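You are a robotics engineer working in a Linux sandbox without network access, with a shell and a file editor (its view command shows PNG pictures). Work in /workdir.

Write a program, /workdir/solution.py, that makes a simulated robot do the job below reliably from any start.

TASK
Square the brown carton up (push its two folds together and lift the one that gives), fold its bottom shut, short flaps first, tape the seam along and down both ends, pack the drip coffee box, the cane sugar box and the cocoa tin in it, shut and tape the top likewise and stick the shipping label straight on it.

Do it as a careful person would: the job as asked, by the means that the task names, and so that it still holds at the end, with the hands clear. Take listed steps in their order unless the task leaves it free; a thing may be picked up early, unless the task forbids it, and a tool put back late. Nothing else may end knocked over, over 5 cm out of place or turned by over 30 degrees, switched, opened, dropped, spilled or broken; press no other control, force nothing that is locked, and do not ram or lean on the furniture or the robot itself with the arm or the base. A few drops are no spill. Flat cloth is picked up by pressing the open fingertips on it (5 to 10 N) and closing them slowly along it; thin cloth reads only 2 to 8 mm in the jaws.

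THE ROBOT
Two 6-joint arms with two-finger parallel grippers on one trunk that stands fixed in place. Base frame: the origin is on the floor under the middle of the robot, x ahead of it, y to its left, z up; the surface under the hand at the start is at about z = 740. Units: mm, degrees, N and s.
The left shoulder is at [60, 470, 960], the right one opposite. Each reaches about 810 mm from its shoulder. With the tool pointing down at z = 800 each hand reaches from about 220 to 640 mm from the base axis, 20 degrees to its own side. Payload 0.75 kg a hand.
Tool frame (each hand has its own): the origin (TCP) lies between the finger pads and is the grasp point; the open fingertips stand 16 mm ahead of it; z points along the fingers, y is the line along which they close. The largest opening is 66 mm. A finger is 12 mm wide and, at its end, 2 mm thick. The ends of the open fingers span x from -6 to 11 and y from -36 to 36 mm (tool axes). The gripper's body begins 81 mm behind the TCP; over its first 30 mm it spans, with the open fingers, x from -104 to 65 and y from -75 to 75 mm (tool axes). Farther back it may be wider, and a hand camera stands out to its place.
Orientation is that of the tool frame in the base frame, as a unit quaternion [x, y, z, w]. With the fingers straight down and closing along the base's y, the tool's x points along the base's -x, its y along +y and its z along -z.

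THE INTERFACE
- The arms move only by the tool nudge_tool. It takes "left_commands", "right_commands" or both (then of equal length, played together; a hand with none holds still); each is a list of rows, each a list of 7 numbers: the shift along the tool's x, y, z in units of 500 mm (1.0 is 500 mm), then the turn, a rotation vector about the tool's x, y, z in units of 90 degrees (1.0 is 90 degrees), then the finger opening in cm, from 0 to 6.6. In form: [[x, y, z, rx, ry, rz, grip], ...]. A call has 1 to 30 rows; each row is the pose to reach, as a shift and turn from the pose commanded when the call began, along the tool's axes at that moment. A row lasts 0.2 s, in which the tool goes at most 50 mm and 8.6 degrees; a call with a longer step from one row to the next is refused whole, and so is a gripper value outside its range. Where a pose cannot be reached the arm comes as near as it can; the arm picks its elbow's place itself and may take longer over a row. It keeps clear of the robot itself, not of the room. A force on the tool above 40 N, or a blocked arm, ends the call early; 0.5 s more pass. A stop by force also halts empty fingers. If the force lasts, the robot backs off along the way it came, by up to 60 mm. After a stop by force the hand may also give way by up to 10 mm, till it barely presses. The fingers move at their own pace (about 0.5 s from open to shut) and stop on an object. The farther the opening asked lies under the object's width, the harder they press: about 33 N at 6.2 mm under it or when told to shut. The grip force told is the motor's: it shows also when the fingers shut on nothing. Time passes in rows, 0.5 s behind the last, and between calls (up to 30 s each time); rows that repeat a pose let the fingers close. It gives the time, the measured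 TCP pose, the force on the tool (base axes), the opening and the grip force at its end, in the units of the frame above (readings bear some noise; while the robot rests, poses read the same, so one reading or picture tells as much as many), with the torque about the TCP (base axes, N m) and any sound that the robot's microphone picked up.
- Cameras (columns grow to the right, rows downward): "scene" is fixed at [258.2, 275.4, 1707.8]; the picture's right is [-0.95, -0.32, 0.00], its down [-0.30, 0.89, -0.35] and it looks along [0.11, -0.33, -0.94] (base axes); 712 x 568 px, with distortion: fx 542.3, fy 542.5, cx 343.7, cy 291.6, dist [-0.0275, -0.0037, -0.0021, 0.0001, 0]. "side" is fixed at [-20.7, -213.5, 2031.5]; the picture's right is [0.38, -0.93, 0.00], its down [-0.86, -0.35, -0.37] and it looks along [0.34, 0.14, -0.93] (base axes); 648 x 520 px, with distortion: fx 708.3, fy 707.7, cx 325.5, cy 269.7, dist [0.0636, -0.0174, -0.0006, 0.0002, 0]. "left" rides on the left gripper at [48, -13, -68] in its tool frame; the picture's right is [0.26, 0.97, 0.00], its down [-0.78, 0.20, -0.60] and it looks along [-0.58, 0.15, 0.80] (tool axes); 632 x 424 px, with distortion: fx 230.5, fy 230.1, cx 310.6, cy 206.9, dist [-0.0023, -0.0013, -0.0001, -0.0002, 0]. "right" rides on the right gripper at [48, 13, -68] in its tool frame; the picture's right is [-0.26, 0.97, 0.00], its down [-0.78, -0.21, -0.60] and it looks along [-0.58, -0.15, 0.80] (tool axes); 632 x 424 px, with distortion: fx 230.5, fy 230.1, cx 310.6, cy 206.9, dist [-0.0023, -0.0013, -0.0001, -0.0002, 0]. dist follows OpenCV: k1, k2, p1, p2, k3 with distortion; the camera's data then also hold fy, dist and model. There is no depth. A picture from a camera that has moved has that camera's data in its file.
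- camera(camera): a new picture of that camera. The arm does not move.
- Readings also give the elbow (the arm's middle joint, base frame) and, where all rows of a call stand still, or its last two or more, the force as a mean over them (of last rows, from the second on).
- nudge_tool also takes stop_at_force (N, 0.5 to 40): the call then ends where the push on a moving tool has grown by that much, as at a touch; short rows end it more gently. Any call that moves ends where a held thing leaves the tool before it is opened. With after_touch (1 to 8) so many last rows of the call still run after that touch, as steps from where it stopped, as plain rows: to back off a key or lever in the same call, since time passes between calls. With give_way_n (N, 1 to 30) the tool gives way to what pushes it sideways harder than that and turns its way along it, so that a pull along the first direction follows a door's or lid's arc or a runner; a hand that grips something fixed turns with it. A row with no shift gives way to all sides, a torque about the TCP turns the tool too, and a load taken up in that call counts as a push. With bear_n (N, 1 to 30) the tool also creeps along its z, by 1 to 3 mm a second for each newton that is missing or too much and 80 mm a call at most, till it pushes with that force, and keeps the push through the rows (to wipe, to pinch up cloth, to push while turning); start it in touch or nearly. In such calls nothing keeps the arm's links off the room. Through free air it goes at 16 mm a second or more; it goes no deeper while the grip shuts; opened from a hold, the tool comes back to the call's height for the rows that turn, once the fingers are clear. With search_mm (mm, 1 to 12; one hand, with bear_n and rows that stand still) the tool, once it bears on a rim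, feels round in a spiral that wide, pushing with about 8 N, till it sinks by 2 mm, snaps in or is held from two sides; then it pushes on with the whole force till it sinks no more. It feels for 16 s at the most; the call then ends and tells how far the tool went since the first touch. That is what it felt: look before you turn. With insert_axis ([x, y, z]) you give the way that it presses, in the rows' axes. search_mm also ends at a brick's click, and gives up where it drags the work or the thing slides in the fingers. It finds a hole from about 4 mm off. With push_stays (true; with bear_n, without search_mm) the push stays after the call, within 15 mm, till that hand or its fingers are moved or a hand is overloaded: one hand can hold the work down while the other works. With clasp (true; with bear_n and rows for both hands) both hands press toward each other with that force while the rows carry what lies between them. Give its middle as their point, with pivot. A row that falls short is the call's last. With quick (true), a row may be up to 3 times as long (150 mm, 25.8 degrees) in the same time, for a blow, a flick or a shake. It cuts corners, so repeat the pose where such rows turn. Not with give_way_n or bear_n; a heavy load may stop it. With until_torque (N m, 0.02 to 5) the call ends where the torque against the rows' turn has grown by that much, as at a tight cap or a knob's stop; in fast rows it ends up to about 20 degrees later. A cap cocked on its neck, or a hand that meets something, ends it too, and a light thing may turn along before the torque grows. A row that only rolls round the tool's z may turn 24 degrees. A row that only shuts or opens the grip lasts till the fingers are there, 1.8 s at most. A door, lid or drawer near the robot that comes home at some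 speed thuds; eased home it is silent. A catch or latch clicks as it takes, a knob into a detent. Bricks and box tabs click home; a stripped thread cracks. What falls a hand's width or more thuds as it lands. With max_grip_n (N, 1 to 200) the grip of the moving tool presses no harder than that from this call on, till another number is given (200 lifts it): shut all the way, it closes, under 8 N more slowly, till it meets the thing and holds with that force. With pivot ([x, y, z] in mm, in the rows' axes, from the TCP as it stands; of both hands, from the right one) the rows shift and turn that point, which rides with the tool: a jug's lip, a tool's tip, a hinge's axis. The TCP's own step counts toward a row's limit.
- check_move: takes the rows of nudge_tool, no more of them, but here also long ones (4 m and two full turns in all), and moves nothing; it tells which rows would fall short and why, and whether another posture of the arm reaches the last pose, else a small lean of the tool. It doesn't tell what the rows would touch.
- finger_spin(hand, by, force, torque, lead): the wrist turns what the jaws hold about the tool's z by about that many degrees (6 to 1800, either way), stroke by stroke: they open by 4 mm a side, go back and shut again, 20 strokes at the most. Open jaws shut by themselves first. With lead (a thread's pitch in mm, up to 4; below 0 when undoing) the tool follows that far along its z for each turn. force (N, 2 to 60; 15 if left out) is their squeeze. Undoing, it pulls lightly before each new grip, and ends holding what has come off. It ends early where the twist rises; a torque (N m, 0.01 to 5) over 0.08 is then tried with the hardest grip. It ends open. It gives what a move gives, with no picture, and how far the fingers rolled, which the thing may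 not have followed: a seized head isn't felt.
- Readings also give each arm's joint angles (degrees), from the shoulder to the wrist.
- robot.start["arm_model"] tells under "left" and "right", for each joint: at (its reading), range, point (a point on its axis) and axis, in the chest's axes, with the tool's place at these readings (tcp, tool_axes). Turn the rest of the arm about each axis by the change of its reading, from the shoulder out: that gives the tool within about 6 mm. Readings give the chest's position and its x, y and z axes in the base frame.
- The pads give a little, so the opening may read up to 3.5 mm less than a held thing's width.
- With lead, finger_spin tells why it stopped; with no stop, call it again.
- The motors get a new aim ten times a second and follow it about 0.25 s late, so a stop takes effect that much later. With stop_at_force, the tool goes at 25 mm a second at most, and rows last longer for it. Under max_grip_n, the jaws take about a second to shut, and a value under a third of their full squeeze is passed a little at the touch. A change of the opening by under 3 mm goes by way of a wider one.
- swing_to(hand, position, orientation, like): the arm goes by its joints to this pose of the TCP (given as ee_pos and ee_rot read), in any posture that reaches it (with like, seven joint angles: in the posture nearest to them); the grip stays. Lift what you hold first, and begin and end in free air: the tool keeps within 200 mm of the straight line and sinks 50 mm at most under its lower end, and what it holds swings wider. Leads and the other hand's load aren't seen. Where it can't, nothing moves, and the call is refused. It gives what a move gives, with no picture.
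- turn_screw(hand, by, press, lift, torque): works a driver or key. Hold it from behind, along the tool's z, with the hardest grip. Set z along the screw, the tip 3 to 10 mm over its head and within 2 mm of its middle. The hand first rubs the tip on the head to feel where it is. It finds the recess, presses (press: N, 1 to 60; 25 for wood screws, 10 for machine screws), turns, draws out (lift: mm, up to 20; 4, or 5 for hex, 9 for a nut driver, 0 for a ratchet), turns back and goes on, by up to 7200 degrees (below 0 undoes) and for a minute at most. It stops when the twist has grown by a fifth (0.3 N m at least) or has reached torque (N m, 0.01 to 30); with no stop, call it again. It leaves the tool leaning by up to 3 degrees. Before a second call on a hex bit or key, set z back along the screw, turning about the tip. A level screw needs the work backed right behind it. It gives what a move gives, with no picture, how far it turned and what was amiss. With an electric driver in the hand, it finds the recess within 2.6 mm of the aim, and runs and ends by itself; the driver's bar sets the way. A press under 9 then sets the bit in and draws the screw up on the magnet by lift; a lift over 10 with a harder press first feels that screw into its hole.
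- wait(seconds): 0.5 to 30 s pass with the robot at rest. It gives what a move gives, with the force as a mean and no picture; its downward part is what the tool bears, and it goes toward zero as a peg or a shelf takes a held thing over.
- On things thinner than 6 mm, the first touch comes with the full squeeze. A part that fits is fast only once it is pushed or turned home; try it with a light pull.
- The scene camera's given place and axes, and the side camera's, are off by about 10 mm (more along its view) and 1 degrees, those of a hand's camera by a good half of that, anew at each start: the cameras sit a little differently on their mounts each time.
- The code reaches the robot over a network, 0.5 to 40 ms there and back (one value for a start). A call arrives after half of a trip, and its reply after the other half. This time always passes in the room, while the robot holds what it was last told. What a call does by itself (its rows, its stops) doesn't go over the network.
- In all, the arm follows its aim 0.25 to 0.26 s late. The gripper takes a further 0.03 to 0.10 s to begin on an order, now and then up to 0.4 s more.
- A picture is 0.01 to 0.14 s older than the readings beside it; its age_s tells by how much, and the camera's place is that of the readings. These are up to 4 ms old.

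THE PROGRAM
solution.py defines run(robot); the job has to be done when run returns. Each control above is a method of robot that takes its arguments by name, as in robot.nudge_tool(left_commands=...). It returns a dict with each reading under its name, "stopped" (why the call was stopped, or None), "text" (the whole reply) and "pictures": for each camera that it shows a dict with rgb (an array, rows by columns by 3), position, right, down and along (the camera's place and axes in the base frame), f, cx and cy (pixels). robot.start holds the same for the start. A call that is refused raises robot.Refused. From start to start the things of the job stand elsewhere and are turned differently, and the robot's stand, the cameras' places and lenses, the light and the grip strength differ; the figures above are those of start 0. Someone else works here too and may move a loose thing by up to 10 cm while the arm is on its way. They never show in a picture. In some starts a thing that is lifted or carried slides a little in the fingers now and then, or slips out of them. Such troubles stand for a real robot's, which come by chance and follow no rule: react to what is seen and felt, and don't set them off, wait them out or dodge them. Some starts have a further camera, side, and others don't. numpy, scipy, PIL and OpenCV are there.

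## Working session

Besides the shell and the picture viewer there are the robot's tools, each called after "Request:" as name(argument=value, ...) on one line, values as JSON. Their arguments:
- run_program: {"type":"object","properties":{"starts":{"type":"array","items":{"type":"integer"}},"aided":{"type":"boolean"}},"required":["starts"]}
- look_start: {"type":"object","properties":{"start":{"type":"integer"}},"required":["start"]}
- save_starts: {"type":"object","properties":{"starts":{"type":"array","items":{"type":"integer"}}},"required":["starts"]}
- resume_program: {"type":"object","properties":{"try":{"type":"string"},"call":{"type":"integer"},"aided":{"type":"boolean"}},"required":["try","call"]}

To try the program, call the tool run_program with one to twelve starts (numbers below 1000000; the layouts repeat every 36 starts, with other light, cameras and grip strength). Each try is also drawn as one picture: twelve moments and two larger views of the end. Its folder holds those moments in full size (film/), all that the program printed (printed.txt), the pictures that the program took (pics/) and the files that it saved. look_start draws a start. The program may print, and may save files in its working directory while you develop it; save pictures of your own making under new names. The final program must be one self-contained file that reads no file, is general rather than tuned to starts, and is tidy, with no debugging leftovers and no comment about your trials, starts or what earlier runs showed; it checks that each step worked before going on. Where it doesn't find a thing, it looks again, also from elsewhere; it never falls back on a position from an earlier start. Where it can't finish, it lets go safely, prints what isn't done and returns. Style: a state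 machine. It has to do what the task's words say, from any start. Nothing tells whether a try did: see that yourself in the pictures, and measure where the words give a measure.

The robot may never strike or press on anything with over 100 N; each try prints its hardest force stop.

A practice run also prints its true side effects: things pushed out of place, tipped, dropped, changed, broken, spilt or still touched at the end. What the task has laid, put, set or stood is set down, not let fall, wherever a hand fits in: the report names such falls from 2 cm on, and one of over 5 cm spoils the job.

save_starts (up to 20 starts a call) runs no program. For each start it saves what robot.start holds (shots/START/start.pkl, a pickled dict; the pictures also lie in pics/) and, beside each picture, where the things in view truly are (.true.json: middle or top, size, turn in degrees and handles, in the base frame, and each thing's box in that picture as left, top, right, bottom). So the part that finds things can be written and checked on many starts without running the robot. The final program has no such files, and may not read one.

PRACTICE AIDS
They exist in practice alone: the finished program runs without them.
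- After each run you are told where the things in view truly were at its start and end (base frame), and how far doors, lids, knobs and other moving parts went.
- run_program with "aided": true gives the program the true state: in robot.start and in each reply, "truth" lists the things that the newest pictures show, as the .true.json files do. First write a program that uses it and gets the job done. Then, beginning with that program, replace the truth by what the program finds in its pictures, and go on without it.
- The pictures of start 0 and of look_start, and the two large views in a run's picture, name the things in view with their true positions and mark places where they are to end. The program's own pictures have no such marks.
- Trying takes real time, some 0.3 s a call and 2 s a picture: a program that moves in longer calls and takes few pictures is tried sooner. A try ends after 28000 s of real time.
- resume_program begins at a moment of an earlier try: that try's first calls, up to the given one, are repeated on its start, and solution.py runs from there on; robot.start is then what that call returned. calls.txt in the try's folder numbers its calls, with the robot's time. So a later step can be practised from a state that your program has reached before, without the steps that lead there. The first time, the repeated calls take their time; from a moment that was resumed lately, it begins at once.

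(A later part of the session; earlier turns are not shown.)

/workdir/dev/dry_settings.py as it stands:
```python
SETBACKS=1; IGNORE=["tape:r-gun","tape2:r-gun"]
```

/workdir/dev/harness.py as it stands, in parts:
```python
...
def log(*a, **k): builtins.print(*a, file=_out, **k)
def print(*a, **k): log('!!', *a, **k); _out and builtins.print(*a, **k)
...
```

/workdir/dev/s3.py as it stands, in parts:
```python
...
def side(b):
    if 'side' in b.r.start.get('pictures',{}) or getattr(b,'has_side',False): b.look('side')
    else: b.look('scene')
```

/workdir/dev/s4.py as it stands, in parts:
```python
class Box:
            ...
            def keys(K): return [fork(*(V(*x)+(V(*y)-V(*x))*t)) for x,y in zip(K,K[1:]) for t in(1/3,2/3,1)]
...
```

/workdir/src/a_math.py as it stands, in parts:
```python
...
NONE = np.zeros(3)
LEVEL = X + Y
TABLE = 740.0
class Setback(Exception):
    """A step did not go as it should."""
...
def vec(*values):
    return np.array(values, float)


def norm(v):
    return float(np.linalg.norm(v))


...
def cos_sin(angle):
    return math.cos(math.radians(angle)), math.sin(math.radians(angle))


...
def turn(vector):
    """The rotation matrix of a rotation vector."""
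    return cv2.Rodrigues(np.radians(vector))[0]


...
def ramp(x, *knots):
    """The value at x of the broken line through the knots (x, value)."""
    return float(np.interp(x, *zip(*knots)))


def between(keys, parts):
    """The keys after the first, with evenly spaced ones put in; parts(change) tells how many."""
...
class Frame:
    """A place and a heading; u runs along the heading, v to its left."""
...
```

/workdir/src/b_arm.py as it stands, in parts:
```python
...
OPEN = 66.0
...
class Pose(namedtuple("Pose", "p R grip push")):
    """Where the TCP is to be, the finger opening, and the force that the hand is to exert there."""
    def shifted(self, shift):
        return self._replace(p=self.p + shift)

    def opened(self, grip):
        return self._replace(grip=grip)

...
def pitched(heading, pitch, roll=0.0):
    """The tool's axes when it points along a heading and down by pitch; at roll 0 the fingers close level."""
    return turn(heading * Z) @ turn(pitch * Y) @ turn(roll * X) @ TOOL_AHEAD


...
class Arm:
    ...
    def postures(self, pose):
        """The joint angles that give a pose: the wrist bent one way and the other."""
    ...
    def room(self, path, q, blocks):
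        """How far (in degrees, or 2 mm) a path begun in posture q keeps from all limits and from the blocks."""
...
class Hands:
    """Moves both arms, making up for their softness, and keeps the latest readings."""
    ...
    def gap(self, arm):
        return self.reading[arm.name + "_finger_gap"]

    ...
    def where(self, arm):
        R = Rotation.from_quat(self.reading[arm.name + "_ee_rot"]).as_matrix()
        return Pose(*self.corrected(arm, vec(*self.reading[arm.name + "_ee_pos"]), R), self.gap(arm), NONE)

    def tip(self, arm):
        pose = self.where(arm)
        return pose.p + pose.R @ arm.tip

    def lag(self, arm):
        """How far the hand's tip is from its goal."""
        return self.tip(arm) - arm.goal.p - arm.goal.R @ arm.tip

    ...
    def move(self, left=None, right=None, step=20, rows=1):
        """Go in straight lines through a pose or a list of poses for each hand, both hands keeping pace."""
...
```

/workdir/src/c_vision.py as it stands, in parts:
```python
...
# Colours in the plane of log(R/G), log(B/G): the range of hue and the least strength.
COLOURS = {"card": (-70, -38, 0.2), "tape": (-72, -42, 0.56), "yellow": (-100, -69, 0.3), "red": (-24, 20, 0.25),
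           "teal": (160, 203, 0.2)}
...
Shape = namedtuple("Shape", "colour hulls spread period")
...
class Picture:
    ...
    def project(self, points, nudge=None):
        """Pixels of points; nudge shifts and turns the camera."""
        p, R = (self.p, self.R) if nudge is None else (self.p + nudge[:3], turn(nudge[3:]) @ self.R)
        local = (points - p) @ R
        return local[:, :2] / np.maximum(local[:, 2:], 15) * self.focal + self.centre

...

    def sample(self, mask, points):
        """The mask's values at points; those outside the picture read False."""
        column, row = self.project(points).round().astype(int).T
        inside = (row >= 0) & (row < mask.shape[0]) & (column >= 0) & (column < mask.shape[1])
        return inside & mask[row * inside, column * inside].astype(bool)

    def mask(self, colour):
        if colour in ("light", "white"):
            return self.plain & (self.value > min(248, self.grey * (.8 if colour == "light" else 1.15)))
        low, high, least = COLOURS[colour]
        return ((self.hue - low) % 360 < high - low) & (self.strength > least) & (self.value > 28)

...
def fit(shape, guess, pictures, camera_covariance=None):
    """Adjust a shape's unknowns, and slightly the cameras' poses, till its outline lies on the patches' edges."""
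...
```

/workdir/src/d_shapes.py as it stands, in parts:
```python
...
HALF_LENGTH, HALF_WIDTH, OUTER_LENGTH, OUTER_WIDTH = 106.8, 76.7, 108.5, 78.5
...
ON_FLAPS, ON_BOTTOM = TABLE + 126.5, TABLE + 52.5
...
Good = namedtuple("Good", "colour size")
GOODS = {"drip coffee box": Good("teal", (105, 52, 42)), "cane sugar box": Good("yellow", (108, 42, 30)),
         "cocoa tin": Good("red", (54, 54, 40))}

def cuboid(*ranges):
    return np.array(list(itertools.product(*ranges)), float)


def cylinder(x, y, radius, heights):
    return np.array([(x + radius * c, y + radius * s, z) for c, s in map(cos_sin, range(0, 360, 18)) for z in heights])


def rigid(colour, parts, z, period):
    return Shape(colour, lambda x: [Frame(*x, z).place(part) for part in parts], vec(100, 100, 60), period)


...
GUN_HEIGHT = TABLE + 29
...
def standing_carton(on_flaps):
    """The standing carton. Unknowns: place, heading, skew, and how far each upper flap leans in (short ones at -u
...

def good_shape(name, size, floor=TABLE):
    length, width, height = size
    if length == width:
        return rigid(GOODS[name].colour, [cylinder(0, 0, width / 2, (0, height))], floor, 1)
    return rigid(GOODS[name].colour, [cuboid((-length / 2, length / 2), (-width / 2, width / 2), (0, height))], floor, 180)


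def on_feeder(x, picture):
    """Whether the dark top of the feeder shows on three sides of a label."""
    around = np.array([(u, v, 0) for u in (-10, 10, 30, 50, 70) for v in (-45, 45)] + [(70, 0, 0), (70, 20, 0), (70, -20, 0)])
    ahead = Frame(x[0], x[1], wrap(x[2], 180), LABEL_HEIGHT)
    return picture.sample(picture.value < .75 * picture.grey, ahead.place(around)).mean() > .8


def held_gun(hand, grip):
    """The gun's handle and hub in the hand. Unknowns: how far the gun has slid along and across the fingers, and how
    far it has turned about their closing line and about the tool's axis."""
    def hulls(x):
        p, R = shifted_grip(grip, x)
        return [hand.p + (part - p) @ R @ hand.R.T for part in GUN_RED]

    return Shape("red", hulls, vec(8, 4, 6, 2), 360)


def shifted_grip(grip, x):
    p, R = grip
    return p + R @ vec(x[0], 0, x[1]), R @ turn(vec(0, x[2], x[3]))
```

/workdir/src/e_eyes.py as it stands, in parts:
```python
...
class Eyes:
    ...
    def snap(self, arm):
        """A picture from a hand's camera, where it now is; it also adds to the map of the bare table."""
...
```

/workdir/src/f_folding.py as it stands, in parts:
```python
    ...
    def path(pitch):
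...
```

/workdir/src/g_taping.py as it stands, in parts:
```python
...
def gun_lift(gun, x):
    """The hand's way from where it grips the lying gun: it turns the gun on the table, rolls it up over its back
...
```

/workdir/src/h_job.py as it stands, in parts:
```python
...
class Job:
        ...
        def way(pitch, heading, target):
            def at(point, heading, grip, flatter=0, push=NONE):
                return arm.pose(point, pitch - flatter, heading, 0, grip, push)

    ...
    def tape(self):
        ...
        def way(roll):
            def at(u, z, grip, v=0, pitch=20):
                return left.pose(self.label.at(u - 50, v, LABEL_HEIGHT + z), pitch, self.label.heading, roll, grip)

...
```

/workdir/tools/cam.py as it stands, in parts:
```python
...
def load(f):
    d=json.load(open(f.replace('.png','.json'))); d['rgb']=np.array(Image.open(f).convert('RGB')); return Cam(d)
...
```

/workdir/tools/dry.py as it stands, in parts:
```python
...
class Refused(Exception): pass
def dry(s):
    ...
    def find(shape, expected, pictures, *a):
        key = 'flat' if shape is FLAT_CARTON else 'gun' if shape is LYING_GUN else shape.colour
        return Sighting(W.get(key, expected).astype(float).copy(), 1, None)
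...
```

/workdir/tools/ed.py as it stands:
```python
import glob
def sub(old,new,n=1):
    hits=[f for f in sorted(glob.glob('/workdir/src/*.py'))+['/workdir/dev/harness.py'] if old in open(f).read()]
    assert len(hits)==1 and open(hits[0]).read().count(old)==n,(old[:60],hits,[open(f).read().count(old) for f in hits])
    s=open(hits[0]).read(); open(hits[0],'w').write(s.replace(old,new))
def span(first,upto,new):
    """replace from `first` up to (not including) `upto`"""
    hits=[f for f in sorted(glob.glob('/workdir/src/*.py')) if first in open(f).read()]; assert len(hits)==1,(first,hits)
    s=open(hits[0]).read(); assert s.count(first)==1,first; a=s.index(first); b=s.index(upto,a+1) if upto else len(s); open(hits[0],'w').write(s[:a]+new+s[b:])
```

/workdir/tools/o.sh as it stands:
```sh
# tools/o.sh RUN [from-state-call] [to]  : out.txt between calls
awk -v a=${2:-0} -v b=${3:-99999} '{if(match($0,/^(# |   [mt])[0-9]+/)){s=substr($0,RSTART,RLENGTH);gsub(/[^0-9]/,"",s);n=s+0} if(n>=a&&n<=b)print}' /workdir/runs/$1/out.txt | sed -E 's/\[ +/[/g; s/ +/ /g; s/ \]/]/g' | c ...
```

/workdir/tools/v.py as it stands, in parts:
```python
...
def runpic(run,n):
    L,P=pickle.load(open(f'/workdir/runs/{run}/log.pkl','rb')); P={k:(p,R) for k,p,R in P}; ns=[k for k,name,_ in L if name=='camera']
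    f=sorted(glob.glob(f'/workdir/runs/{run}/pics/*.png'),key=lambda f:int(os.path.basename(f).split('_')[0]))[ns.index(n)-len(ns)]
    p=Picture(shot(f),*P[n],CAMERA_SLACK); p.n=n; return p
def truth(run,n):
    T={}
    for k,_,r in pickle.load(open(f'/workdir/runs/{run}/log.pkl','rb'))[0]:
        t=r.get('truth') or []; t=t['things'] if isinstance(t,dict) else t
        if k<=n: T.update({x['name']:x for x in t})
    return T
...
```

View /workdir/view/m.png

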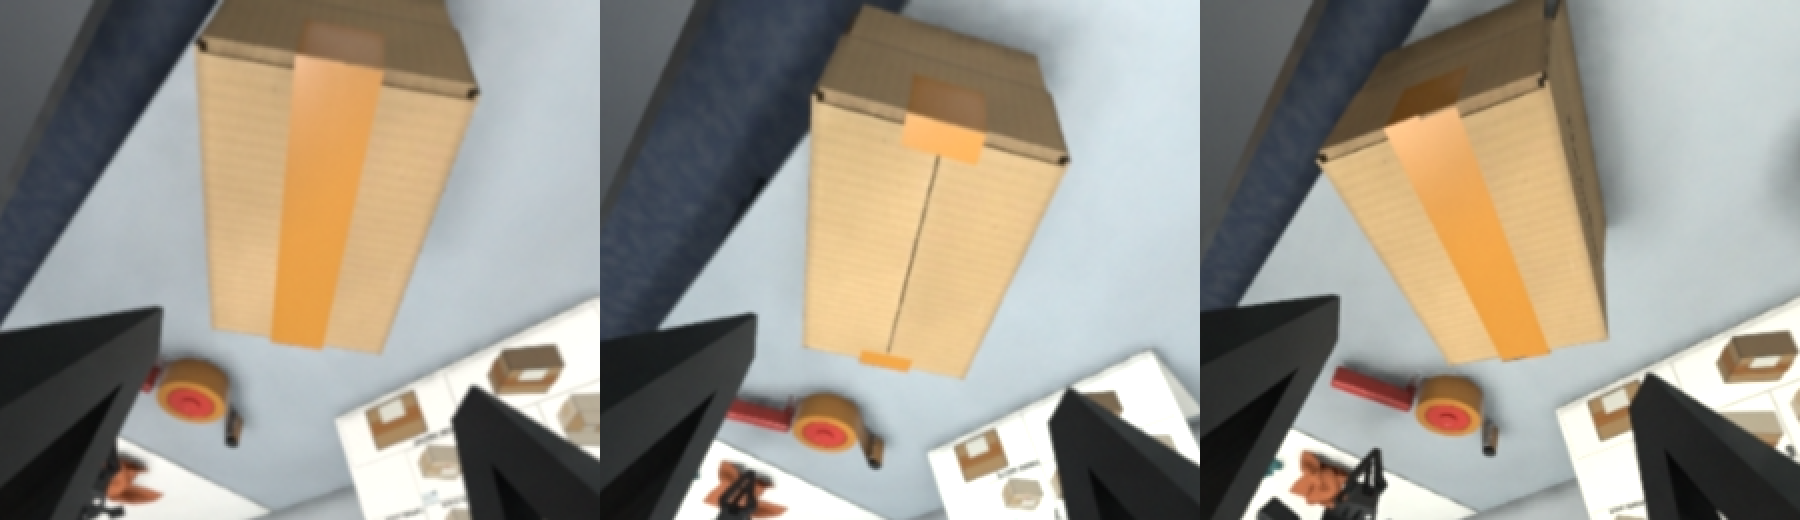

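```bash
cd /workdir; grep -E '^ +t[0-9]' runs/054_start3/out.txt | sed -E 's/ +/ /g' | sed -n 4,32p; echo;  grep -E '^ +t[0-9]' runs/054_start5/out.txt | sed -E 's/ +/ /g' | sed -n 10,24p; python3 - <<'E'
import cv2,glob,numpy as np
fs=sorted(glob.glob('/workdir/runs/055_start120/film/*')); print(fs)
E
```

```text
 t204 true -121 -50 v 2 psi 145 est -116 -55 want -120 -56 145 2 0 gap 21.9
 t205 true -121 -51 v 4 psi 145 est -120 -55 want -120 -56 145 2 0 gap 21.9
 t206 true -121 -52 v 5 psi 144 est -119 -53 want -120 -56 145 4 -1 gap 21.9
 t207 true -122 -52 v 4 psi 142 est -119 -48 want -120 -48 145 4 -1 gap 22.2
 t208 true -121 -47 v 3 psi 141 est -125 -52 want -120 -40 145 4 -1 gap 22.8
 t209 true -122 -36 v 5 psi 142 est -120 -39 want -120 -32 145 4 -1 gap 23.6 rip
 t210 true -121 -26 v 4 psi 143 est -119 -25 want -120 -24 145 4 -1 gap 23.8 rip
 t211 true -122 -19 v 5 psi 143 est -122 -19 want -120 -16 145 4 -1 gap 24.3 rip
 t212 true -121 -9 v 6 psi 143 est -119 -6 want -120 -8 145 4 -1 gap 24.3
 t213 true -111 10 v 3 psi 145 est -111 10 want -120 0 145 4 -1 gap 24.3 rip
 t214 true -70 28 v 19 psi 107 est -64 33 want -97 19 100 0 0 gap 21.6
 t215 true -96 14 v 20 psi 97 est -98 14 want -97 12 98 0 4 gap 21.5
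 t216 true -95 14 v 19 psi 97 est -96 12 want -97 12 98 0 4 gap 21.5
 t217 true -81 13 v 19 psi 89 est -83 12 want -83 12 90 0 5 gap 21.5
 t218 true -65 13 v 20 psi 89 est -67 12 want -65 12 90 0 5 gap 21.5
 t219 true -43 13 v 17 psi 89 est -44 12 want -42 12 90 0 5 gap 21.5
 t220 true -19 13 v 17 psi 89 est -22 12 want -20 12 90 0 5 gap 21.5
 t224 true 8 14 v 17 psi 75 est 6 11 want 5 12 76 0 5 gap 21.5 snap
 t225 true 32 13 v 17 psi 59 est 29 12 want 30 12 60 0 5 gap 21.5
 t226 true 56 13 v 16 psi 42 est 55 11 want 55 12 44 0 5 gap 21.5
 t227 true 80 12 v 16 psi 26 est 79 10 want 78 12 28 0 5 gap 21.5
 t228 true 83 13 v 15 psi 25 est 85 11 want 84 12 28 1 5 gap 21.6
 t229 true 88 13 v 16 psi 25 est 87 15 want 90 12 28 1 5 gap 22.3
 t230 true 98 12 v 15 psi 26 est 94 14 want 96 12 28 1 5 gap 22.5
 t231 true 107 12 v 16 psi 26 est 104 12 want 102 12 28 1 5 gap 22.6
 t232 true 132 -16 v 12 psi 33 est 129 -15 want 108 12 28 1 5 gap 21.7 rip
 t233 true 139 -5 v 21 psi 28 est 127 -4 want 126 -4 28 0 0 gap 21.7
 t234 true 122 -9 v 28 psi 27 est 110 -8 want 120 -9 28 -3 0 gap 21.7
 t235 true 122 -19 v 23 psi 31 est 123 -20 want 120 -9 28 -3 0 gap 22.6

 t223 true -121 -16 v -2 psi 144 est -120 -15 want -120 -16 145 4 -1 gap 21.6 rip
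 t224 true -120 -8 v -1 psi 144 est -121 -8 want -120 -8 145 4 -1 gap 21.6
 t225 true -113 8 v -1 psi 146 est -113 8 want -120 0 145 4 -1 gap 21.6 rip
 t226 true -93 13 v 10 psi 100 est -96 20 want -97 19 100 0 0 gap 21.6
 t227 true -92 13 v 8 psi 99 est -97 18 want -97 12 98 0 4 gap 21.6
 t228 true -88 13 v 6 psi 99 est -94 12 want -97 12 98 0 4 gap 21.6
 t229 true -76 12 v 9 psi 90 est -81 13 want -83 12 90 0 5 gap 21.6 rip
 t230 true -59 12 v 12 psi 90 est -64 12 want -65 12 90 0 5 gap 21.6
 t231 true -38 12 v 11 psi 90 est -41 12 want -42 12 90 0 5 gap 21.6 rip
 t232 true -17 12 v 12 psi 90 est -19 12 want -20 12 90 0 5 gap 21.6 rip
 t236 true 9 12 v 10 psi 77 est 5 12 want 5 12 76 0 5 gap 21.6 rip
 t237 true 30 12 v 12 psi 60 est 31 12 want 30 12 60 0 5 gap 21.6 rip
 t238 true 56 12 v 12 psi 44 est 56 12 want 55 12 44 0 5 gap 21.6 rip
 t239 true 77 12 v 13 psi 28 est 79 10 want 78 12 28 0 5 gap 21.6 rip
 t240 true 84 13 v 11 psi 28 est 86 12 want 84 12 28 1 5 gap 21.6
['/workdir/runs/055_start120/film/00_0s.png', '/workdir/runs/055_start120/film/01_34s.png', '/workdir/runs/055_start120/film/02_69s.png', '/workdir/runs/055_start120/film/03_108s.png', '/workdir/runs/055_start120/film/04_152s.png', '/workdir/runs/055_start120/film/05_216s.png', '/workdir/runs/055_start120/film/06_274s.png', '/workdir/runs/055_start120/film/07_381s.png', '/workdir/runs/055_start120/film/08_525s.png', '/workdir/runs/055_start120/film/09_650s.png', '/workdir/runs/055_start120/film/10_766s.png', '/workdir/runs/055_start120/film/11_867s.png']
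```

```bash
cd /workdir; for r in "054_start3 199 215" "054_start120 199 215" "054_start5 212 226"; do set -- $r; W=100 tools/o.sh $r | grep -E '^ m|fit'| cut -c1-70 | paste - - | sed 's/\t/ |/'; echo; done; python3 - <<'E'
import pickle
for run,n in (('054_start3',205),('054_start120',205),('054_start5',220)):
    L=pickle.load(open(f'/workdir/runs/{run}/log.pkl','rb'))[0]; print(run,[r['right_gripper_force'] for k,_,r in L if k==n])
E
ls runs/054_start3/see_02*; sed -n 1,200p dev/s5.py | head -5
```

```text
 m199 r [442 -167 985] e[0 0 1] F[-4 -2 -4] g22  | fit [201] q 0.39 [-6.2 4.3 2.8 -0.5]
 m202 r [458 -193 863] e[0 0 1] F[2 0 -1] g22  | m203 r [447 -173 862] e[1 1 -1] F[5 -1 -7] g22 
 m204 r [437 -160 864] e[-3 3 1] F[4 -2 -8] g22  | m205 r [438 -159 864] e[0 0 1] F[5 -2 -7] g22 
 m206 r [439 -158 866] e[1 2 3] F[5 -3 -6] g22  | m207 r [436 -156 873] e[0 3 2] F[6 -2 -8] g22 
 m208 r [435 -156 879] e[-1 2 1] F[6 -3 -9] g23  | m209 r [436 -158 888] e[-2 4 1] F[0 -2 -8] g24 
 m210 r [436 -160 895] e[-2 1 1] F[2 -4 -9] g24  | m211 r [437 -159 904] e[-1 1 2] F[2 -3 -8] g24 
 m212 r [438 -160 912] e[-1 1 2] F[1 -2 -8] g24  | m213 r [433 -151 928] e[-5 8 10] F[1 -2 -7] g24 
 m214 r [424 -140 935] e[-2 1 0] F[1 0 -7] g22  | m215 r [428 -141 931] e[1 0 2] F[2 -1 4] g22 

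 m199 r [439 -157 987] e[-1 0 3] F[-5 0 -4] g22  | fit [201] q 0.27 [-6.3 6.6 3. -0.8]
 m202 r [459 -181 863] e[1 0 0] F[2 1 -1] g22  | m203 r [445 -161 862] e[0 2 -1] F[6 0 -8] g22 
 m204 r [433 -149 862] e[-4 4 0] F[4 -1 -7] g22  | m205 r [435 -147 862] e[0 0 0] F[5 -2 -8] g22 
 m206 r [434 -147 863] e[0 0 0] F[6 -2 -7] g22  | m207 r [433 -147 871] e[-1 0 0] F[6 -3 -9] g22 
 m208 r [433 -147 880] e[-1 0 1] F[6 -2 -8] g22  | m209 r [434 -146 888] e[0 1 2] F[2 -3 -8] g22 
 m210 r [434 -146 898] e[0 1 3] F[3 -3 -8] g22  | m211 r [433 -146 904] e[0 0 2] F[1 -4 -8] g22 
 m212 r [433 -145 913] e[0 1 2] F[2 -3 -9] g22  | m213 r [433 -145 920] e[0 1 1] F[3 -4 -8] g22 
 m214 r [427 -138 936] e[-6 7 9] F[1 -1 -7] g22  | m215 r [418 -126 941] e[-1 0 1] F[1 0 -7] g22 

 m212 r [466 -129 985] e[-3 1 2] F[-7 -2 -4] g22 ftf=6 | fit [214] q 0.71 [-3.5 2.2 3.1 0.9]
 m215 r [496 -145 864] e[-1 -1 2] F[0 0 -2] g22 ftf=6 | m216 r [476 -132 862] e[-1 0 -1] F[8 1 -6] g22 ftf=6
 m217 r [466 -126 861] e[1 1 -1] F[11 -2 -7] g22 ftf=6 | m218 r [466 -126 863] e[0 2 0] F[12 0 -6] g22 ftf=6
 m219 r [464 -128 871] e[0 0 1] F[10 -1 -8] g22 ftf=6 | m220 r [465 -127 878] e[0 0 -1] F[10 -2 -8] g22 ftf=6
 m221 r [465 -127 887] e[0 1 1] F[4 -2 -8] g22 D45 ftf=6 | m222 r [465 -126 895] e[1 1 1] F[4 -2 -8] g22 D46 ftf=6
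 m223 r [465 -126 903] e[0 1 1] F[5 -2 -7] g22 ftf=6 | m224 r [464 -127 911] e[0 1 0] F[5 -2 -7] g22 D45 ftf=6
 m225 r [459 -121 926] e[-5 6 8] F[3 -2 -5] g22 ftf=6 | m226 r [443 -115 935] e[0 3 1] F[7 2 -4] g22 btf=-3 ftf=7

054_start3 [21.0]
054_start120 [28.2]
054_start5 [33.5]
runs/054_start3/see_0201.jpg
runs/054_start3/see_0261.jpg
runs/054_start3/see_0266.jpg
runs/054_start3/see_0285.jpg
runs/054_start3/see_0288.jpg
GRIP=V(-197,36,0); GUNW=V(-130,45,0)
def gunaxes(t,psi):
    co,si=cs(psi); gx=-t*co-Z*si; gy=-t*si+Z*co; return np.column_stack([gx,gy,np.cross(gx,gy)])
def seam_path(B,down=55):
    """roller centre, lean, outward normal"""
```

```bash
cd /workdir; python3 - <<'E'
import cv2,numpy as np
ims=[cv2.imread(f) for f in ('runs/054_start3/see_0201.jpg','runs/054_start120/see_0201.jpg','runs/054_start5/see_0214.jpg')]
cv2.imwrite('view/m.png',np.hstack(ims))
E
```

```text
(no output)
```

View /workdir/view/m.png

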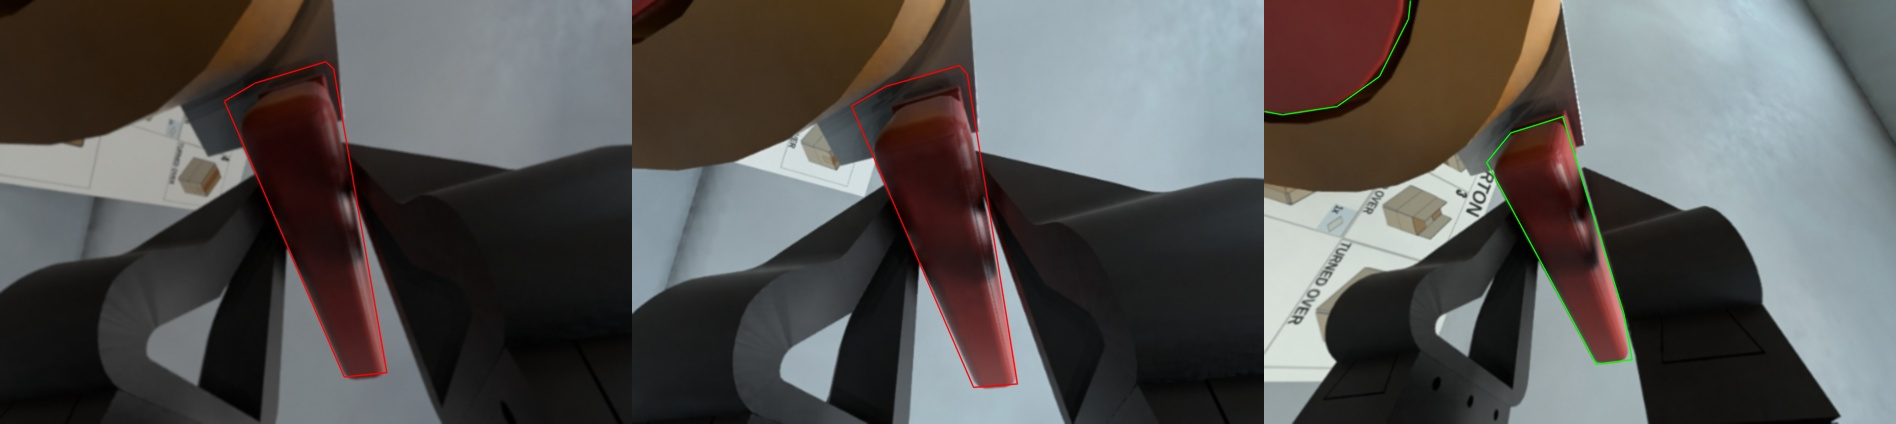

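```bash
cd /workdir
python3 - <<'E'
import sys; sys.path.insert(0,'/workdir/tools'); from v import *
seen={}
for f in sorted(glob.glob('/workdir/runs/05[234]*/log.pkl')):
    T={}
    for k,_,r in pickle.load(open(f,'rb'))[0]:
        t=r.get('truth') or []; t=t['things'] if isinstance(t,dict) else t
        for x in t:
            if x['name']=='red tape gun' and not T: T=x
    if T: seen[f.split('/')[3]]=(np.round(T['centre'][:2]),round(T['yaw']))
print(seen)
d=pickle.load(open('/workdir/shots/0/start.pkl','rb')); H=Hands(type('R',(),dict(start=d))); arm=H.right
for cx,cy,yaw in [(450,-536,32),(520,-584,13),(486,-593,-8),(457,-608,10),(529,-572,-2),(533,-593,33),(453,-482,-4),(515,-508,18),(540,-470,35),(450,-470,35),(450,-610,35),(450,-610,-15),(540,-610,-15)]:
    g=Frame(*Frame(cx,cy,yaw).at(141.5,-50.5)[:2],yaw,GUN_HEIGHT); o=[]
    for x in (520,545):
        lift=gun_lift(g,x); path=[lift[0].shifted(130*Z).opened(OPEN),lift[0].shifted(30*Z).opened(44),*lift]
        for q in arm.postures(path[0]): o.append((round(arm.room(path,q,[])),q.round().astype(int)[3:]))
    print(cx,cy,yaw,o)
E
```

```text
{'052_start120': (array([ 457., -458.]), 10), '052_start22': (array([ 525., -529.]), 12), '052_start5': (array([ 526., -453.]), 16), '053_start120': (array([ 457., -458.]), 10), '053_start5': (array([ 526., -453.]), 16), '054_start1': (array([ 452., -547.]), 11), '054_start120': (array([ 457., -458.]), 10), '054_start2': (array([ 386., -597.]), 30), '054_start22': (array([ 525., -529.]), 12), '054_start3': (array([ 535., -496.]), 26), '054_start5': (array([ 526., -453.]), 16)}
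450 -536 32 [(21, array([  0,  59, 131])), (-18, array([-180,  -59,  -49])), (21, array([  0,  59, 131])), (-18, array([-180,  -59,  -49]))]
520 -584 13 [(21, array([  0,  64, 148])), (-18, array([-180,  -64,  -32])), (21, array([  0,  64, 148])), (-18, array([-180,  -64,  -32]))]
486 -593 -8 [(4, array([  0,  60, 168])), (-18, array([-180,  -60,  -12])), (4, array([  0,  60, 168])), (-18, array([-180,  -60,  -12]))]
457 -608 10 [(21, array([  0,  60, 145])), (-18, array([-180,  -60,  -35])), (21, array([  0,  60, 145])), (-18, array([-180,  -60,  -35]))]
529 -572 -2 [(6, array([  0,  64, 166])), (-18, array([-180,  -64,  -14])), (6, array([  0,  64, 166])), (-18, array([-180,  -64,  -14]))]
533 -593 33 [(21, array([  0,  68, 126])), (-18, array([-180,  -68,  -54])), (21, array([  0,  68, 126])), (-18, array([-180,  -68,  -54]))]
453 -482 -4 [(-18, array([  0,  57, 180])), (-18, array([-180,  -57,    0])), (-18, array([  0,  57, 180])), (-18, array([-180,  -57,    0]))]
515 -508 18 [(20, array([  0,  62, 152])), (-18, array([-180,  -62,  -28])), (20, array([  0,  62, 152])), (-18, array([-180,  -62,  -28]))]
540 -470 35 [(21, array([  0,  66, 139])), (-18, array([-180,  -66,  -41])), (21, array([  0,  66, 139])), (-18, array([-180,  -66,  -41]))]
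450 -470 35 [(21, array([  0,  58, 138])), (-18, array([-180,  -58,  -42])), (21, array([  0,  58, 138])), (-18, array([-180,  -58,  -42]))]
450 -610 35 [(21, array([  0,  61, 117])), (-18, array([-180,  -61,  -63])), (21, array([  0,  61, 117])), (-18, array([-180,  -61,  -63]))]
450 -610 -15 [(0, array([  0,  58, 172])), (-18, array([-180,  -58,   -8])), (0, array([  0,  58, 172])), (-18, array([-180,  -58,   -8]))]
540 -610 -15 [(-14, array([  0,  66, 176])), (-18, array([-180,  -66,   -4])), (-14, array([  0,  66, 176])), (-18, array([-180,  -66,   -4]))]
```

```bash
cd /workdir; cp -r src dev/src_055; cat > src/g_taping.py <<'E'
# ------------------------------------------------------------------------------------------------ taping

GUN_GRIP = (vec(-192, 33.2, -3), pitched(0, 90, 180))   # the TCP's pose in the gun's frame
GUN_MASS_CENTRE, GUN_WEIGHT = vec(-130, 45, 0), 3.5
ROLLER = 12.0
END_WALL = OUTER_LENGTH + ROLLER
DOWN_THE_END = -48


def with_gun(roller, axes, grip, push=NONE):
    return Pose(roller + axes @ grip[0], axes @ grip[1], 0, push)


def bear_gun(arm, grip):
    arm.tip = -grip[1].T @ grip[0]
    arm.load = grip[1].T @ (GUN_MASS_CENTRE - grip[0]), GUN_WEIGHT


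def gun_lift(gun, twist, x):
    """The hand's way from where it grips the lying gun, askew by twist: it turns the gun on the table, rolls it up
    over its back edge, so that its weight does not twist it in the fingers, and lifts it."""
    grip = (GUN_GRIP[0] - 7 * Z, GUN_GRIP[1])
    across, edge = turn(90 * Z), vec(-106, 114, -29)
    pivot = vec(x, -470, GUN_HEIGHT) + across @ (edge - grip[0] * LEVEL)
    first = with_gun(gun.at(z=GUN_HEIGHT), turn(gun.heading * Z), grip)
    path = [first._replace(R=turn(twist * Z) @ first.R)]
    for roll in np.linspace(0, 72, 13):
        axes = across @ turn(-roll * X)
        path.append(with_gun(pivot - axes @ edge + (2 + roll / 30) * Z, axes, grip))
    return path + [path[-1].shifted(vec(10, 0, 60)), Pose(vec(520, -470, 1060), pitched(0, 0), 0, NONE)]


def measure_grip(eyes, grip, spread):
    """How far the gun sits otherwise in the right hand than grip has it."""
    hands = eyes.hands
    picture = eyes.snap(hands.right)
    picture.slack = picture.slack / 4
    sighting = fit(held_gun(hands.where(hands.right), grip, spread), np.zeros(4), [picture])
    return sighting.x * (sighting.quality > 0.15)


class TapeRun:
    """One strip of tape: up the carton's +u end, along the seam and down the other end, feeling for the edges and
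    listening for the tape as it comes off the roll.

    A key gives the roller's goal in the seam's plane: how far along, how high over the top, the gun's lean, and the
    push along and down. The leans are such that the pushes do not pry the fingers open."""

    def __init__(self, eyes, box, grip, bare):
        self.eyes, self.hands, self.arm, self.box, self.grip = eyes, eyes.hands, eyes.hands.right, box, grip
        self.along, self.top = -box.u, box.at(z=5.5)
        self.bare = bare          # which of the TAPE_SPOTS have no tape yet
        self.first_gap = self.hands.gap(self.arm)
        self.prying = -1          # which way the push pries the fingers open
        self.offset = NONE        # where the roller was felt to be, less where the readings have it
        self.heard_at = -math.inf
        self.detours = [0, 12, -12, 0]
        self.aside, self.trim, self.key = 0.0, 0.0, None

    def held(self):
        """The grip, turned by as much as the fingers are pried open."""
        wider = max(0, self.hands.gap(self.arm) - self.first_gap - 0.1)
        pry = self.prying * (3 * wider + min(2.5, 5 * max(0, wider - 0.15)))
        return self.grip[0], turn(pry * Z) @ self.grip[1]

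    def look(self):
        self.grip = shifted_grip(self.grip, measure_grip(self.eyes, self.held(), vec(2, 2, 6, 2)) * (0, 1, 1, 0))

    def pose(self, key):
        along, height, lean, push, press = key
        co, si = cos_sin(lean)
        x, y = -self.along * co - Z * si, Z * co - self.along * si
        roller = self.top - self.offset + self.along * along + Z * height + self.box.v * (self.aside - self.trim)
        return with_gun(roller, np.column_stack([x, y, np.cross(x, y)]), self.held(), push * self.along - press * Z)

    @property
    def place(self):
        d = self.hands.tip(self.arm) + self.offset - self.top
        return vec(d @ self.along, d[2])

    def go(self, *keys, step=10):
        """Move through keys; returns what was heard on the way."""
        before = len(self.hands.sounds)
        route = between([keys[0] if self.key is None else self.key, *keys],
                        lambda d: max(2, norm(d[:2]) / step, abs(d[2]) / 4))
        bear_gun(self.arm, self.held())
        self.hands.move(right=[self.pose(key) for key in route], step=max(step, 24))
        self.key = keys[-1]
        bear_gun(self.arm, self.held())
        self.trim = np.clip(0.7 * self.trim + 0.3 * self.hands.lag(self.arm) @ self.box.v, -10, 10)
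        if "rip" in self.hands.sounds[before:]:
            self.heard_at = self.key[0]
        return self.hands.sounds[before:]

    def felt(self, axis, value):
        """Take it that the roller is at this value of an axis; returns how far off it seemed."""
        miss = self.place[axis] - value
        self.offset = self.offset - (self.along, Z)[axis] * miss
        return miss

    def settle(self, axis, key):
        for _ in range(8):
            self.go(key)
            if abs(self.felt(axis, key[axis])) < 2:
                return
        raise Setback("the roller did not find the carton")

    def roll_to_edge(self, axis, sense, keys, expected):
        """Roll on till the surface falls away, and take the roller's place from that edge."""
        before = 0
        for key in keys:
            self.go(key)
            fell = max(0, sense * self.felt(axis, key[axis]))
            if key[1 - axis] > expected and (fell > 3.5 or fell + before > 5):
                fell += before
                break
            before = fell if fell > 1.2 else 0
        else:
            raise Setback("the roller did not find the carton's edge")
        past = math.sqrt(ROLLER ** 2 - max(0, ROLLER - fell) ** 2)
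        self.felt(axis, keys[0][axis] + sense * fell)
        self.felt(1 - axis, past + (OUTER_LENGTH if axis else 0))
        self.key = (*self.place, *self.key[2:])

    def on_end(self, height, away=0, push=0):
        lean = ramp(self.top[2] + height - TABLE, (50, 143), (105, 170))
        return -END_WALL - away, height, lean, push, -push / 6

    def on_top(self, along, up=0, press=5):
        return along, ROLLER + up, ramp(along, (-97, 98), (-83, 90), (-20, 90), (78, 38)), press / 10, press

    def up_the_end(self):
        self.go((-END_WALL - 5, 65, 145, 0, 0))
        for push in (4, 5.5):
            self.look()
            self.go(self.on_end(30, 35), self.on_end(-5, 35), self.on_end(DOWN_THE_END, 35), step=20)
            self.go(self.on_end(DOWN_THE_END, 12))
            self.settle(0, self.on_end(DOWN_THE_END, 0, 2.5))
            self.roll_to_edge(0, 1, [self.on_end(height, 0, push) for height in range(DOWN_THE_END, 40, 8)], -24)
            self.go((-114, 24, self.key[2], 0, 0))
            if self.heard_at > -math.inf or not self.bare[:3].any():
                break
        self.go((-108, 24, 135, 0, 0), self.on_top(-97, 12, 0))
        self.land(-97)
        self.heard_at = -97

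    def land(self, along):
        self.look()
        self.go(self.on_top(along, 7, 0))
        self.settle(1, self.on_top(along, 0, 4.5))

    def step_on_top(self, along):
        """Roll a little way, and hop over what may stop the roller."""
        for _ in range(3):
            self.go(self.on_top(along))
            stuck = self.place[0]
            if stuck > along - 8:
                self.felt(1, ROLLER)
                return
            self.key = self.on_top(stuck)
            self.go(self.on_top(stuck, 12, 0), self.on_top(stuck + 16, 12, 0), self.on_top(stuck + 16))
        raise Setback("the roller is stuck")

    def roll_on_top(self, goal):
        """Roll to a place. Where no tape has come off for a stretch, go back and try again a little to one side."""
        while self.key[0] < goal:
            self.step_on_top(min(goal, self.key[0] + 20))
            here = self.key[0]
            if not self.bare[3:-3][abs(TAPE_SPOTS[3:-3, 0] + here) < 30].all():
                self.heard_at = here
            if here - self.heard_at > 32 and self.detours:
                back = max(-99, self.heard_at - 20)
                self.go(self.on_top(here, 14, 0))
                self.aside = self.detours.pop(0)
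                self.go(self.on_top(back, 14, 0))
                self.land(back)

    def along_the_seam(self):
        """Once the tape holds the flaps, the left hand makes way and pins the carton beside the seam."""
        def pin(u, v, z, pitch, heading=self.box.heading - 58, press=0):
            return left.pose(self.box.at(u, v, z), pitch, heading, grip=0, push=-press * Z)

        left = self.hands.left
        self.roll_on_top(-20)
        self.hands.move(left=left.pose(self.box.at(-55, 0, 40), 45), step=12)
        self.hands.move(left=[pin(-70, 90, 60, 58, None), pin(-60, 90, 60, 45), pin(0, 62, 25, 32)], step=30)
        self.hands.move(left=pin(0, 62, 9, 32, press=10), step=6)
        self.roll_on_top(78)
        self.roll_to_edge(1, -1, [self.on_top(along, 0, 4.5) for along in range(84, 150, 6)], 85)

    def down_the_end(self):
        """Roll down the far end and lean the gun till its blade cuts the tape."""
        self.go((END_WALL + 8, 8, 38, 0, 0), (END_WALL + 6, -4, 24, 0, 0))
        self.look()
        self.prying = 1
        self.settle(0, (END_WALL, -9, 24, -3, 0))
        for height in (-9, -18, -28, -38, DOWN_THE_END, DOWN_THE_END - 6):
            self.go((END_WALL, height, 24 + 6 * (height < -30), -4, 0.5))
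            self.felt(0, END_WALL)
        for lean in range(36, 70, 6):
            if "snap" in self.go((END_WALL, DOWN_THE_END - 6, lean, -4, 0)):
                break
        self.go((END_WALL + 40, DOWN_THE_END, self.key[2], 0, 0))
        self.go((END_WALL + 50, 70, 70, 0, 0), step=20)


E
python3 - <<'E'
exec(open('/workdir/tools/ed.py').read())
span('def good_shape(','def on_feeder(','''def good_shape(name, size, floor=TABLE):
    length, width, height = size
    if name != TIN:
        hull = cuboid((-length / 2, length / 2), (-width / 2, width / 2), (0, height))
    elif length == width:
        hull = cylinder(0, 0, width / 2, (0, height))
    else:
        hull = cylinder(0, height / 2, height / 2, (-width / 2, width / 2))[:, [0, 2, 1]]
    return rigid(GOODS[name].colour, [hull], floor, 1 if length == width else 180)


# Where the tape is to lie, from the middle of the carton's top: up the +u end, along the seam and down the other end.
TAPE_SPOTS = np.array([(OUTER_LENGTH, 0, z) for z in (-40, -25, -12)] + [(u, 0, 0) for u in np.linspace(95, -95, 9)]
                      + [(-OUTER_LENGTH, 0, z) for z in (-12, -25, -40)])


def tape_contrast(picture, top, nudge):
    """How much each of the tape's spots differs from the card to both sides of it; -1 where it is not in view."""
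    normals = np.where(TAPE_SPOTS[:, 2:] < 0, np.sign(TAPE_SPOTS[:, :1]) * top.u, Z)
    rays = picture.p - top.place(TAPE_SPOTS)
    seen = (rays * normals).sum(1) > 0.22 * np.linalg.norm(rays, axis=1)
    card = picture.mask("card")
    colours = []
    for v in (-46, -11, 11, 46):
        points = top.place(TAPE_SPOTS + v * Y)
        pixels = picture.project(points, nudge).astype("f4")[None]
        colours.append(np.log(cv2.remap(picture.rgb, pixels, None, cv2.INTER_LINEAR)[0] + 1))
        seen &= picture.sample(card if abs(v) > 20 else picture.value > 40, points, nudge)
    change = (colours[1] + colours[2] - colours[0] - colours[3]) / 2
    return np.where(seen, np.linalg.norm(change - 0.6 * change.mean(1, keepdims=True), axis=1), -1)


''')
sub('''GOODS = {"drip coffee box": Good("teal", (105, 52, 42)), "cane sugar box": Good("yellow", (108, 42, 30)),
         "cocoa tin": Good("red", (54, 54, 40))}''','''COFFEE, SUGAR, TIN = "drip coffee box", "cane sugar box", "cocoa tin"
GOODS = {COFFEE: Good("teal", (105, 52, 42)), SUGAR: Good("yellow", (108, 42, 30)), TIN: Good("red", (54, 54, 40))}''')
sub('''    def sample(self, mask, points):''','''    def sample(self, mask, points, nudge=None):''')
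sub('''column, row = self.project(points).round().astype(int).T''','''column, row = self.project(points, nudge).round().astype(int).T''')
sub('def held_gun(hand, grip):','def held_gun(hand, grip, spread):')
sub('Shape("red", hulls, vec(8, 4, 6, 2), 360)','Shape("red", hulls, spread, 360)')
sub('''"tape": (-72, -42, 0.56), ''','')
E
python3 - <<'E'
import sys; sys.path.insert(0,'/workdir/tools'); from v import *
np.set_printoptions(precision=2)
for run,lo,hi,onf in (('054_start120',256,276,True),('054_start3',256,276,True),('054_start5',266,276,True),('055_start120',484,495,False),('055_start120',520,540,False)):
    L=pickle.load(open(f'/workdir/runs/{run}/log.pkl','rb'))[0]; ns=[k for k,name,_ in L if name=='camera' and lo<k<hi]
    for n in ns:
        p=runpic(run,n); T=truth(run,n); w=T['brown carton inside']; sh=standing_carton(onf)
        s=find(sh,np.r_[375,-30,-56,0,[90]*4,[0]*4*onf],[p],200)
        print(run,n,'%.2f'%s.quality,tape_contrast(p,Frame(s.x[0],s.x[1],s.x[2],(ON_FLAPS if onf else ON_BOTTOM)+52),s.nudges[0]))
E
```

```text
054_start120 260 0.97 [-1.   -1.   -1.    0.57  0.55  0.53  0.52  0.49  0.44  0.4   0.33  0.22  0.09  0.13  0.15]
054_start120 265 0.94 [-1.   -1.   -1.    0.52  0.51  0.49  0.5   0.48  0.46  0.48  0.46  0.42 -1.   -1.   -1.  ]
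054_start3 261 0.55 [-1.   -1.   -1.    0.    0.    0.01  0.01  0.01  0.02  0.02  0.06  0.18  0.04  0.03  0.03]
054_start3 266 0.89 [-1.   -1.   -1.    0.52  0.01  0.01  0.01  0.01  0.02  0.02  0.03  0.45 -1.   -1.   -1.  ]
054_start5 270 0.98 [-1.   -1.   -1.    0.56  0.55  0.55  0.54  0.51  0.45  0.39  0.26  0.12  0.37  0.53  0.43]
054_start5 275 0.98 [-1.   -1.   -1.    0.53  0.53  0.52  0.52  0.49  0.47  0.45  0.4   0.33 -1.   -1.   -1.  ]
055_start120 488 0.98 [-1.   -1.   -1.    0.56  0.54  0.54  0.54  0.52  0.49  0.46  0.42  0.38  0.14  0.13  0.12]
055_start120 493 0.98 [-1.   -1.   -1.    0.5   0.49  0.48  0.49  0.47  0.47  0.47  0.47  0.46 -1.   -1.   -1.  ]
055_start120 523 0.67 [-1.   -1.   -1.    0.47  0.49 -1.   -1.   -1.   -1.   -1.    0.33  0.28 -1.   -1.   -1.  ]
055_start120 527 0.76 [-1.   -1.   -1.    0.51  0.49  0.36 -1.   -1.   -1.   -1.    0.43  0.4  -1.   -1.   -1.  ]
055_start120 531 0.99 [-1.   -1.   -1.    0.57  0.5   0.34 -1.   -1.   -1.   -1.    0.5   0.49  0.42  0.36  0.23]
055_start120 534 0.80 [ 0.12  0.11  0.11  0.52  0.49  0.34 -1.   -1.   -1.   -1.    0.1   0.13 -1.   -1.   -1.  ]
```

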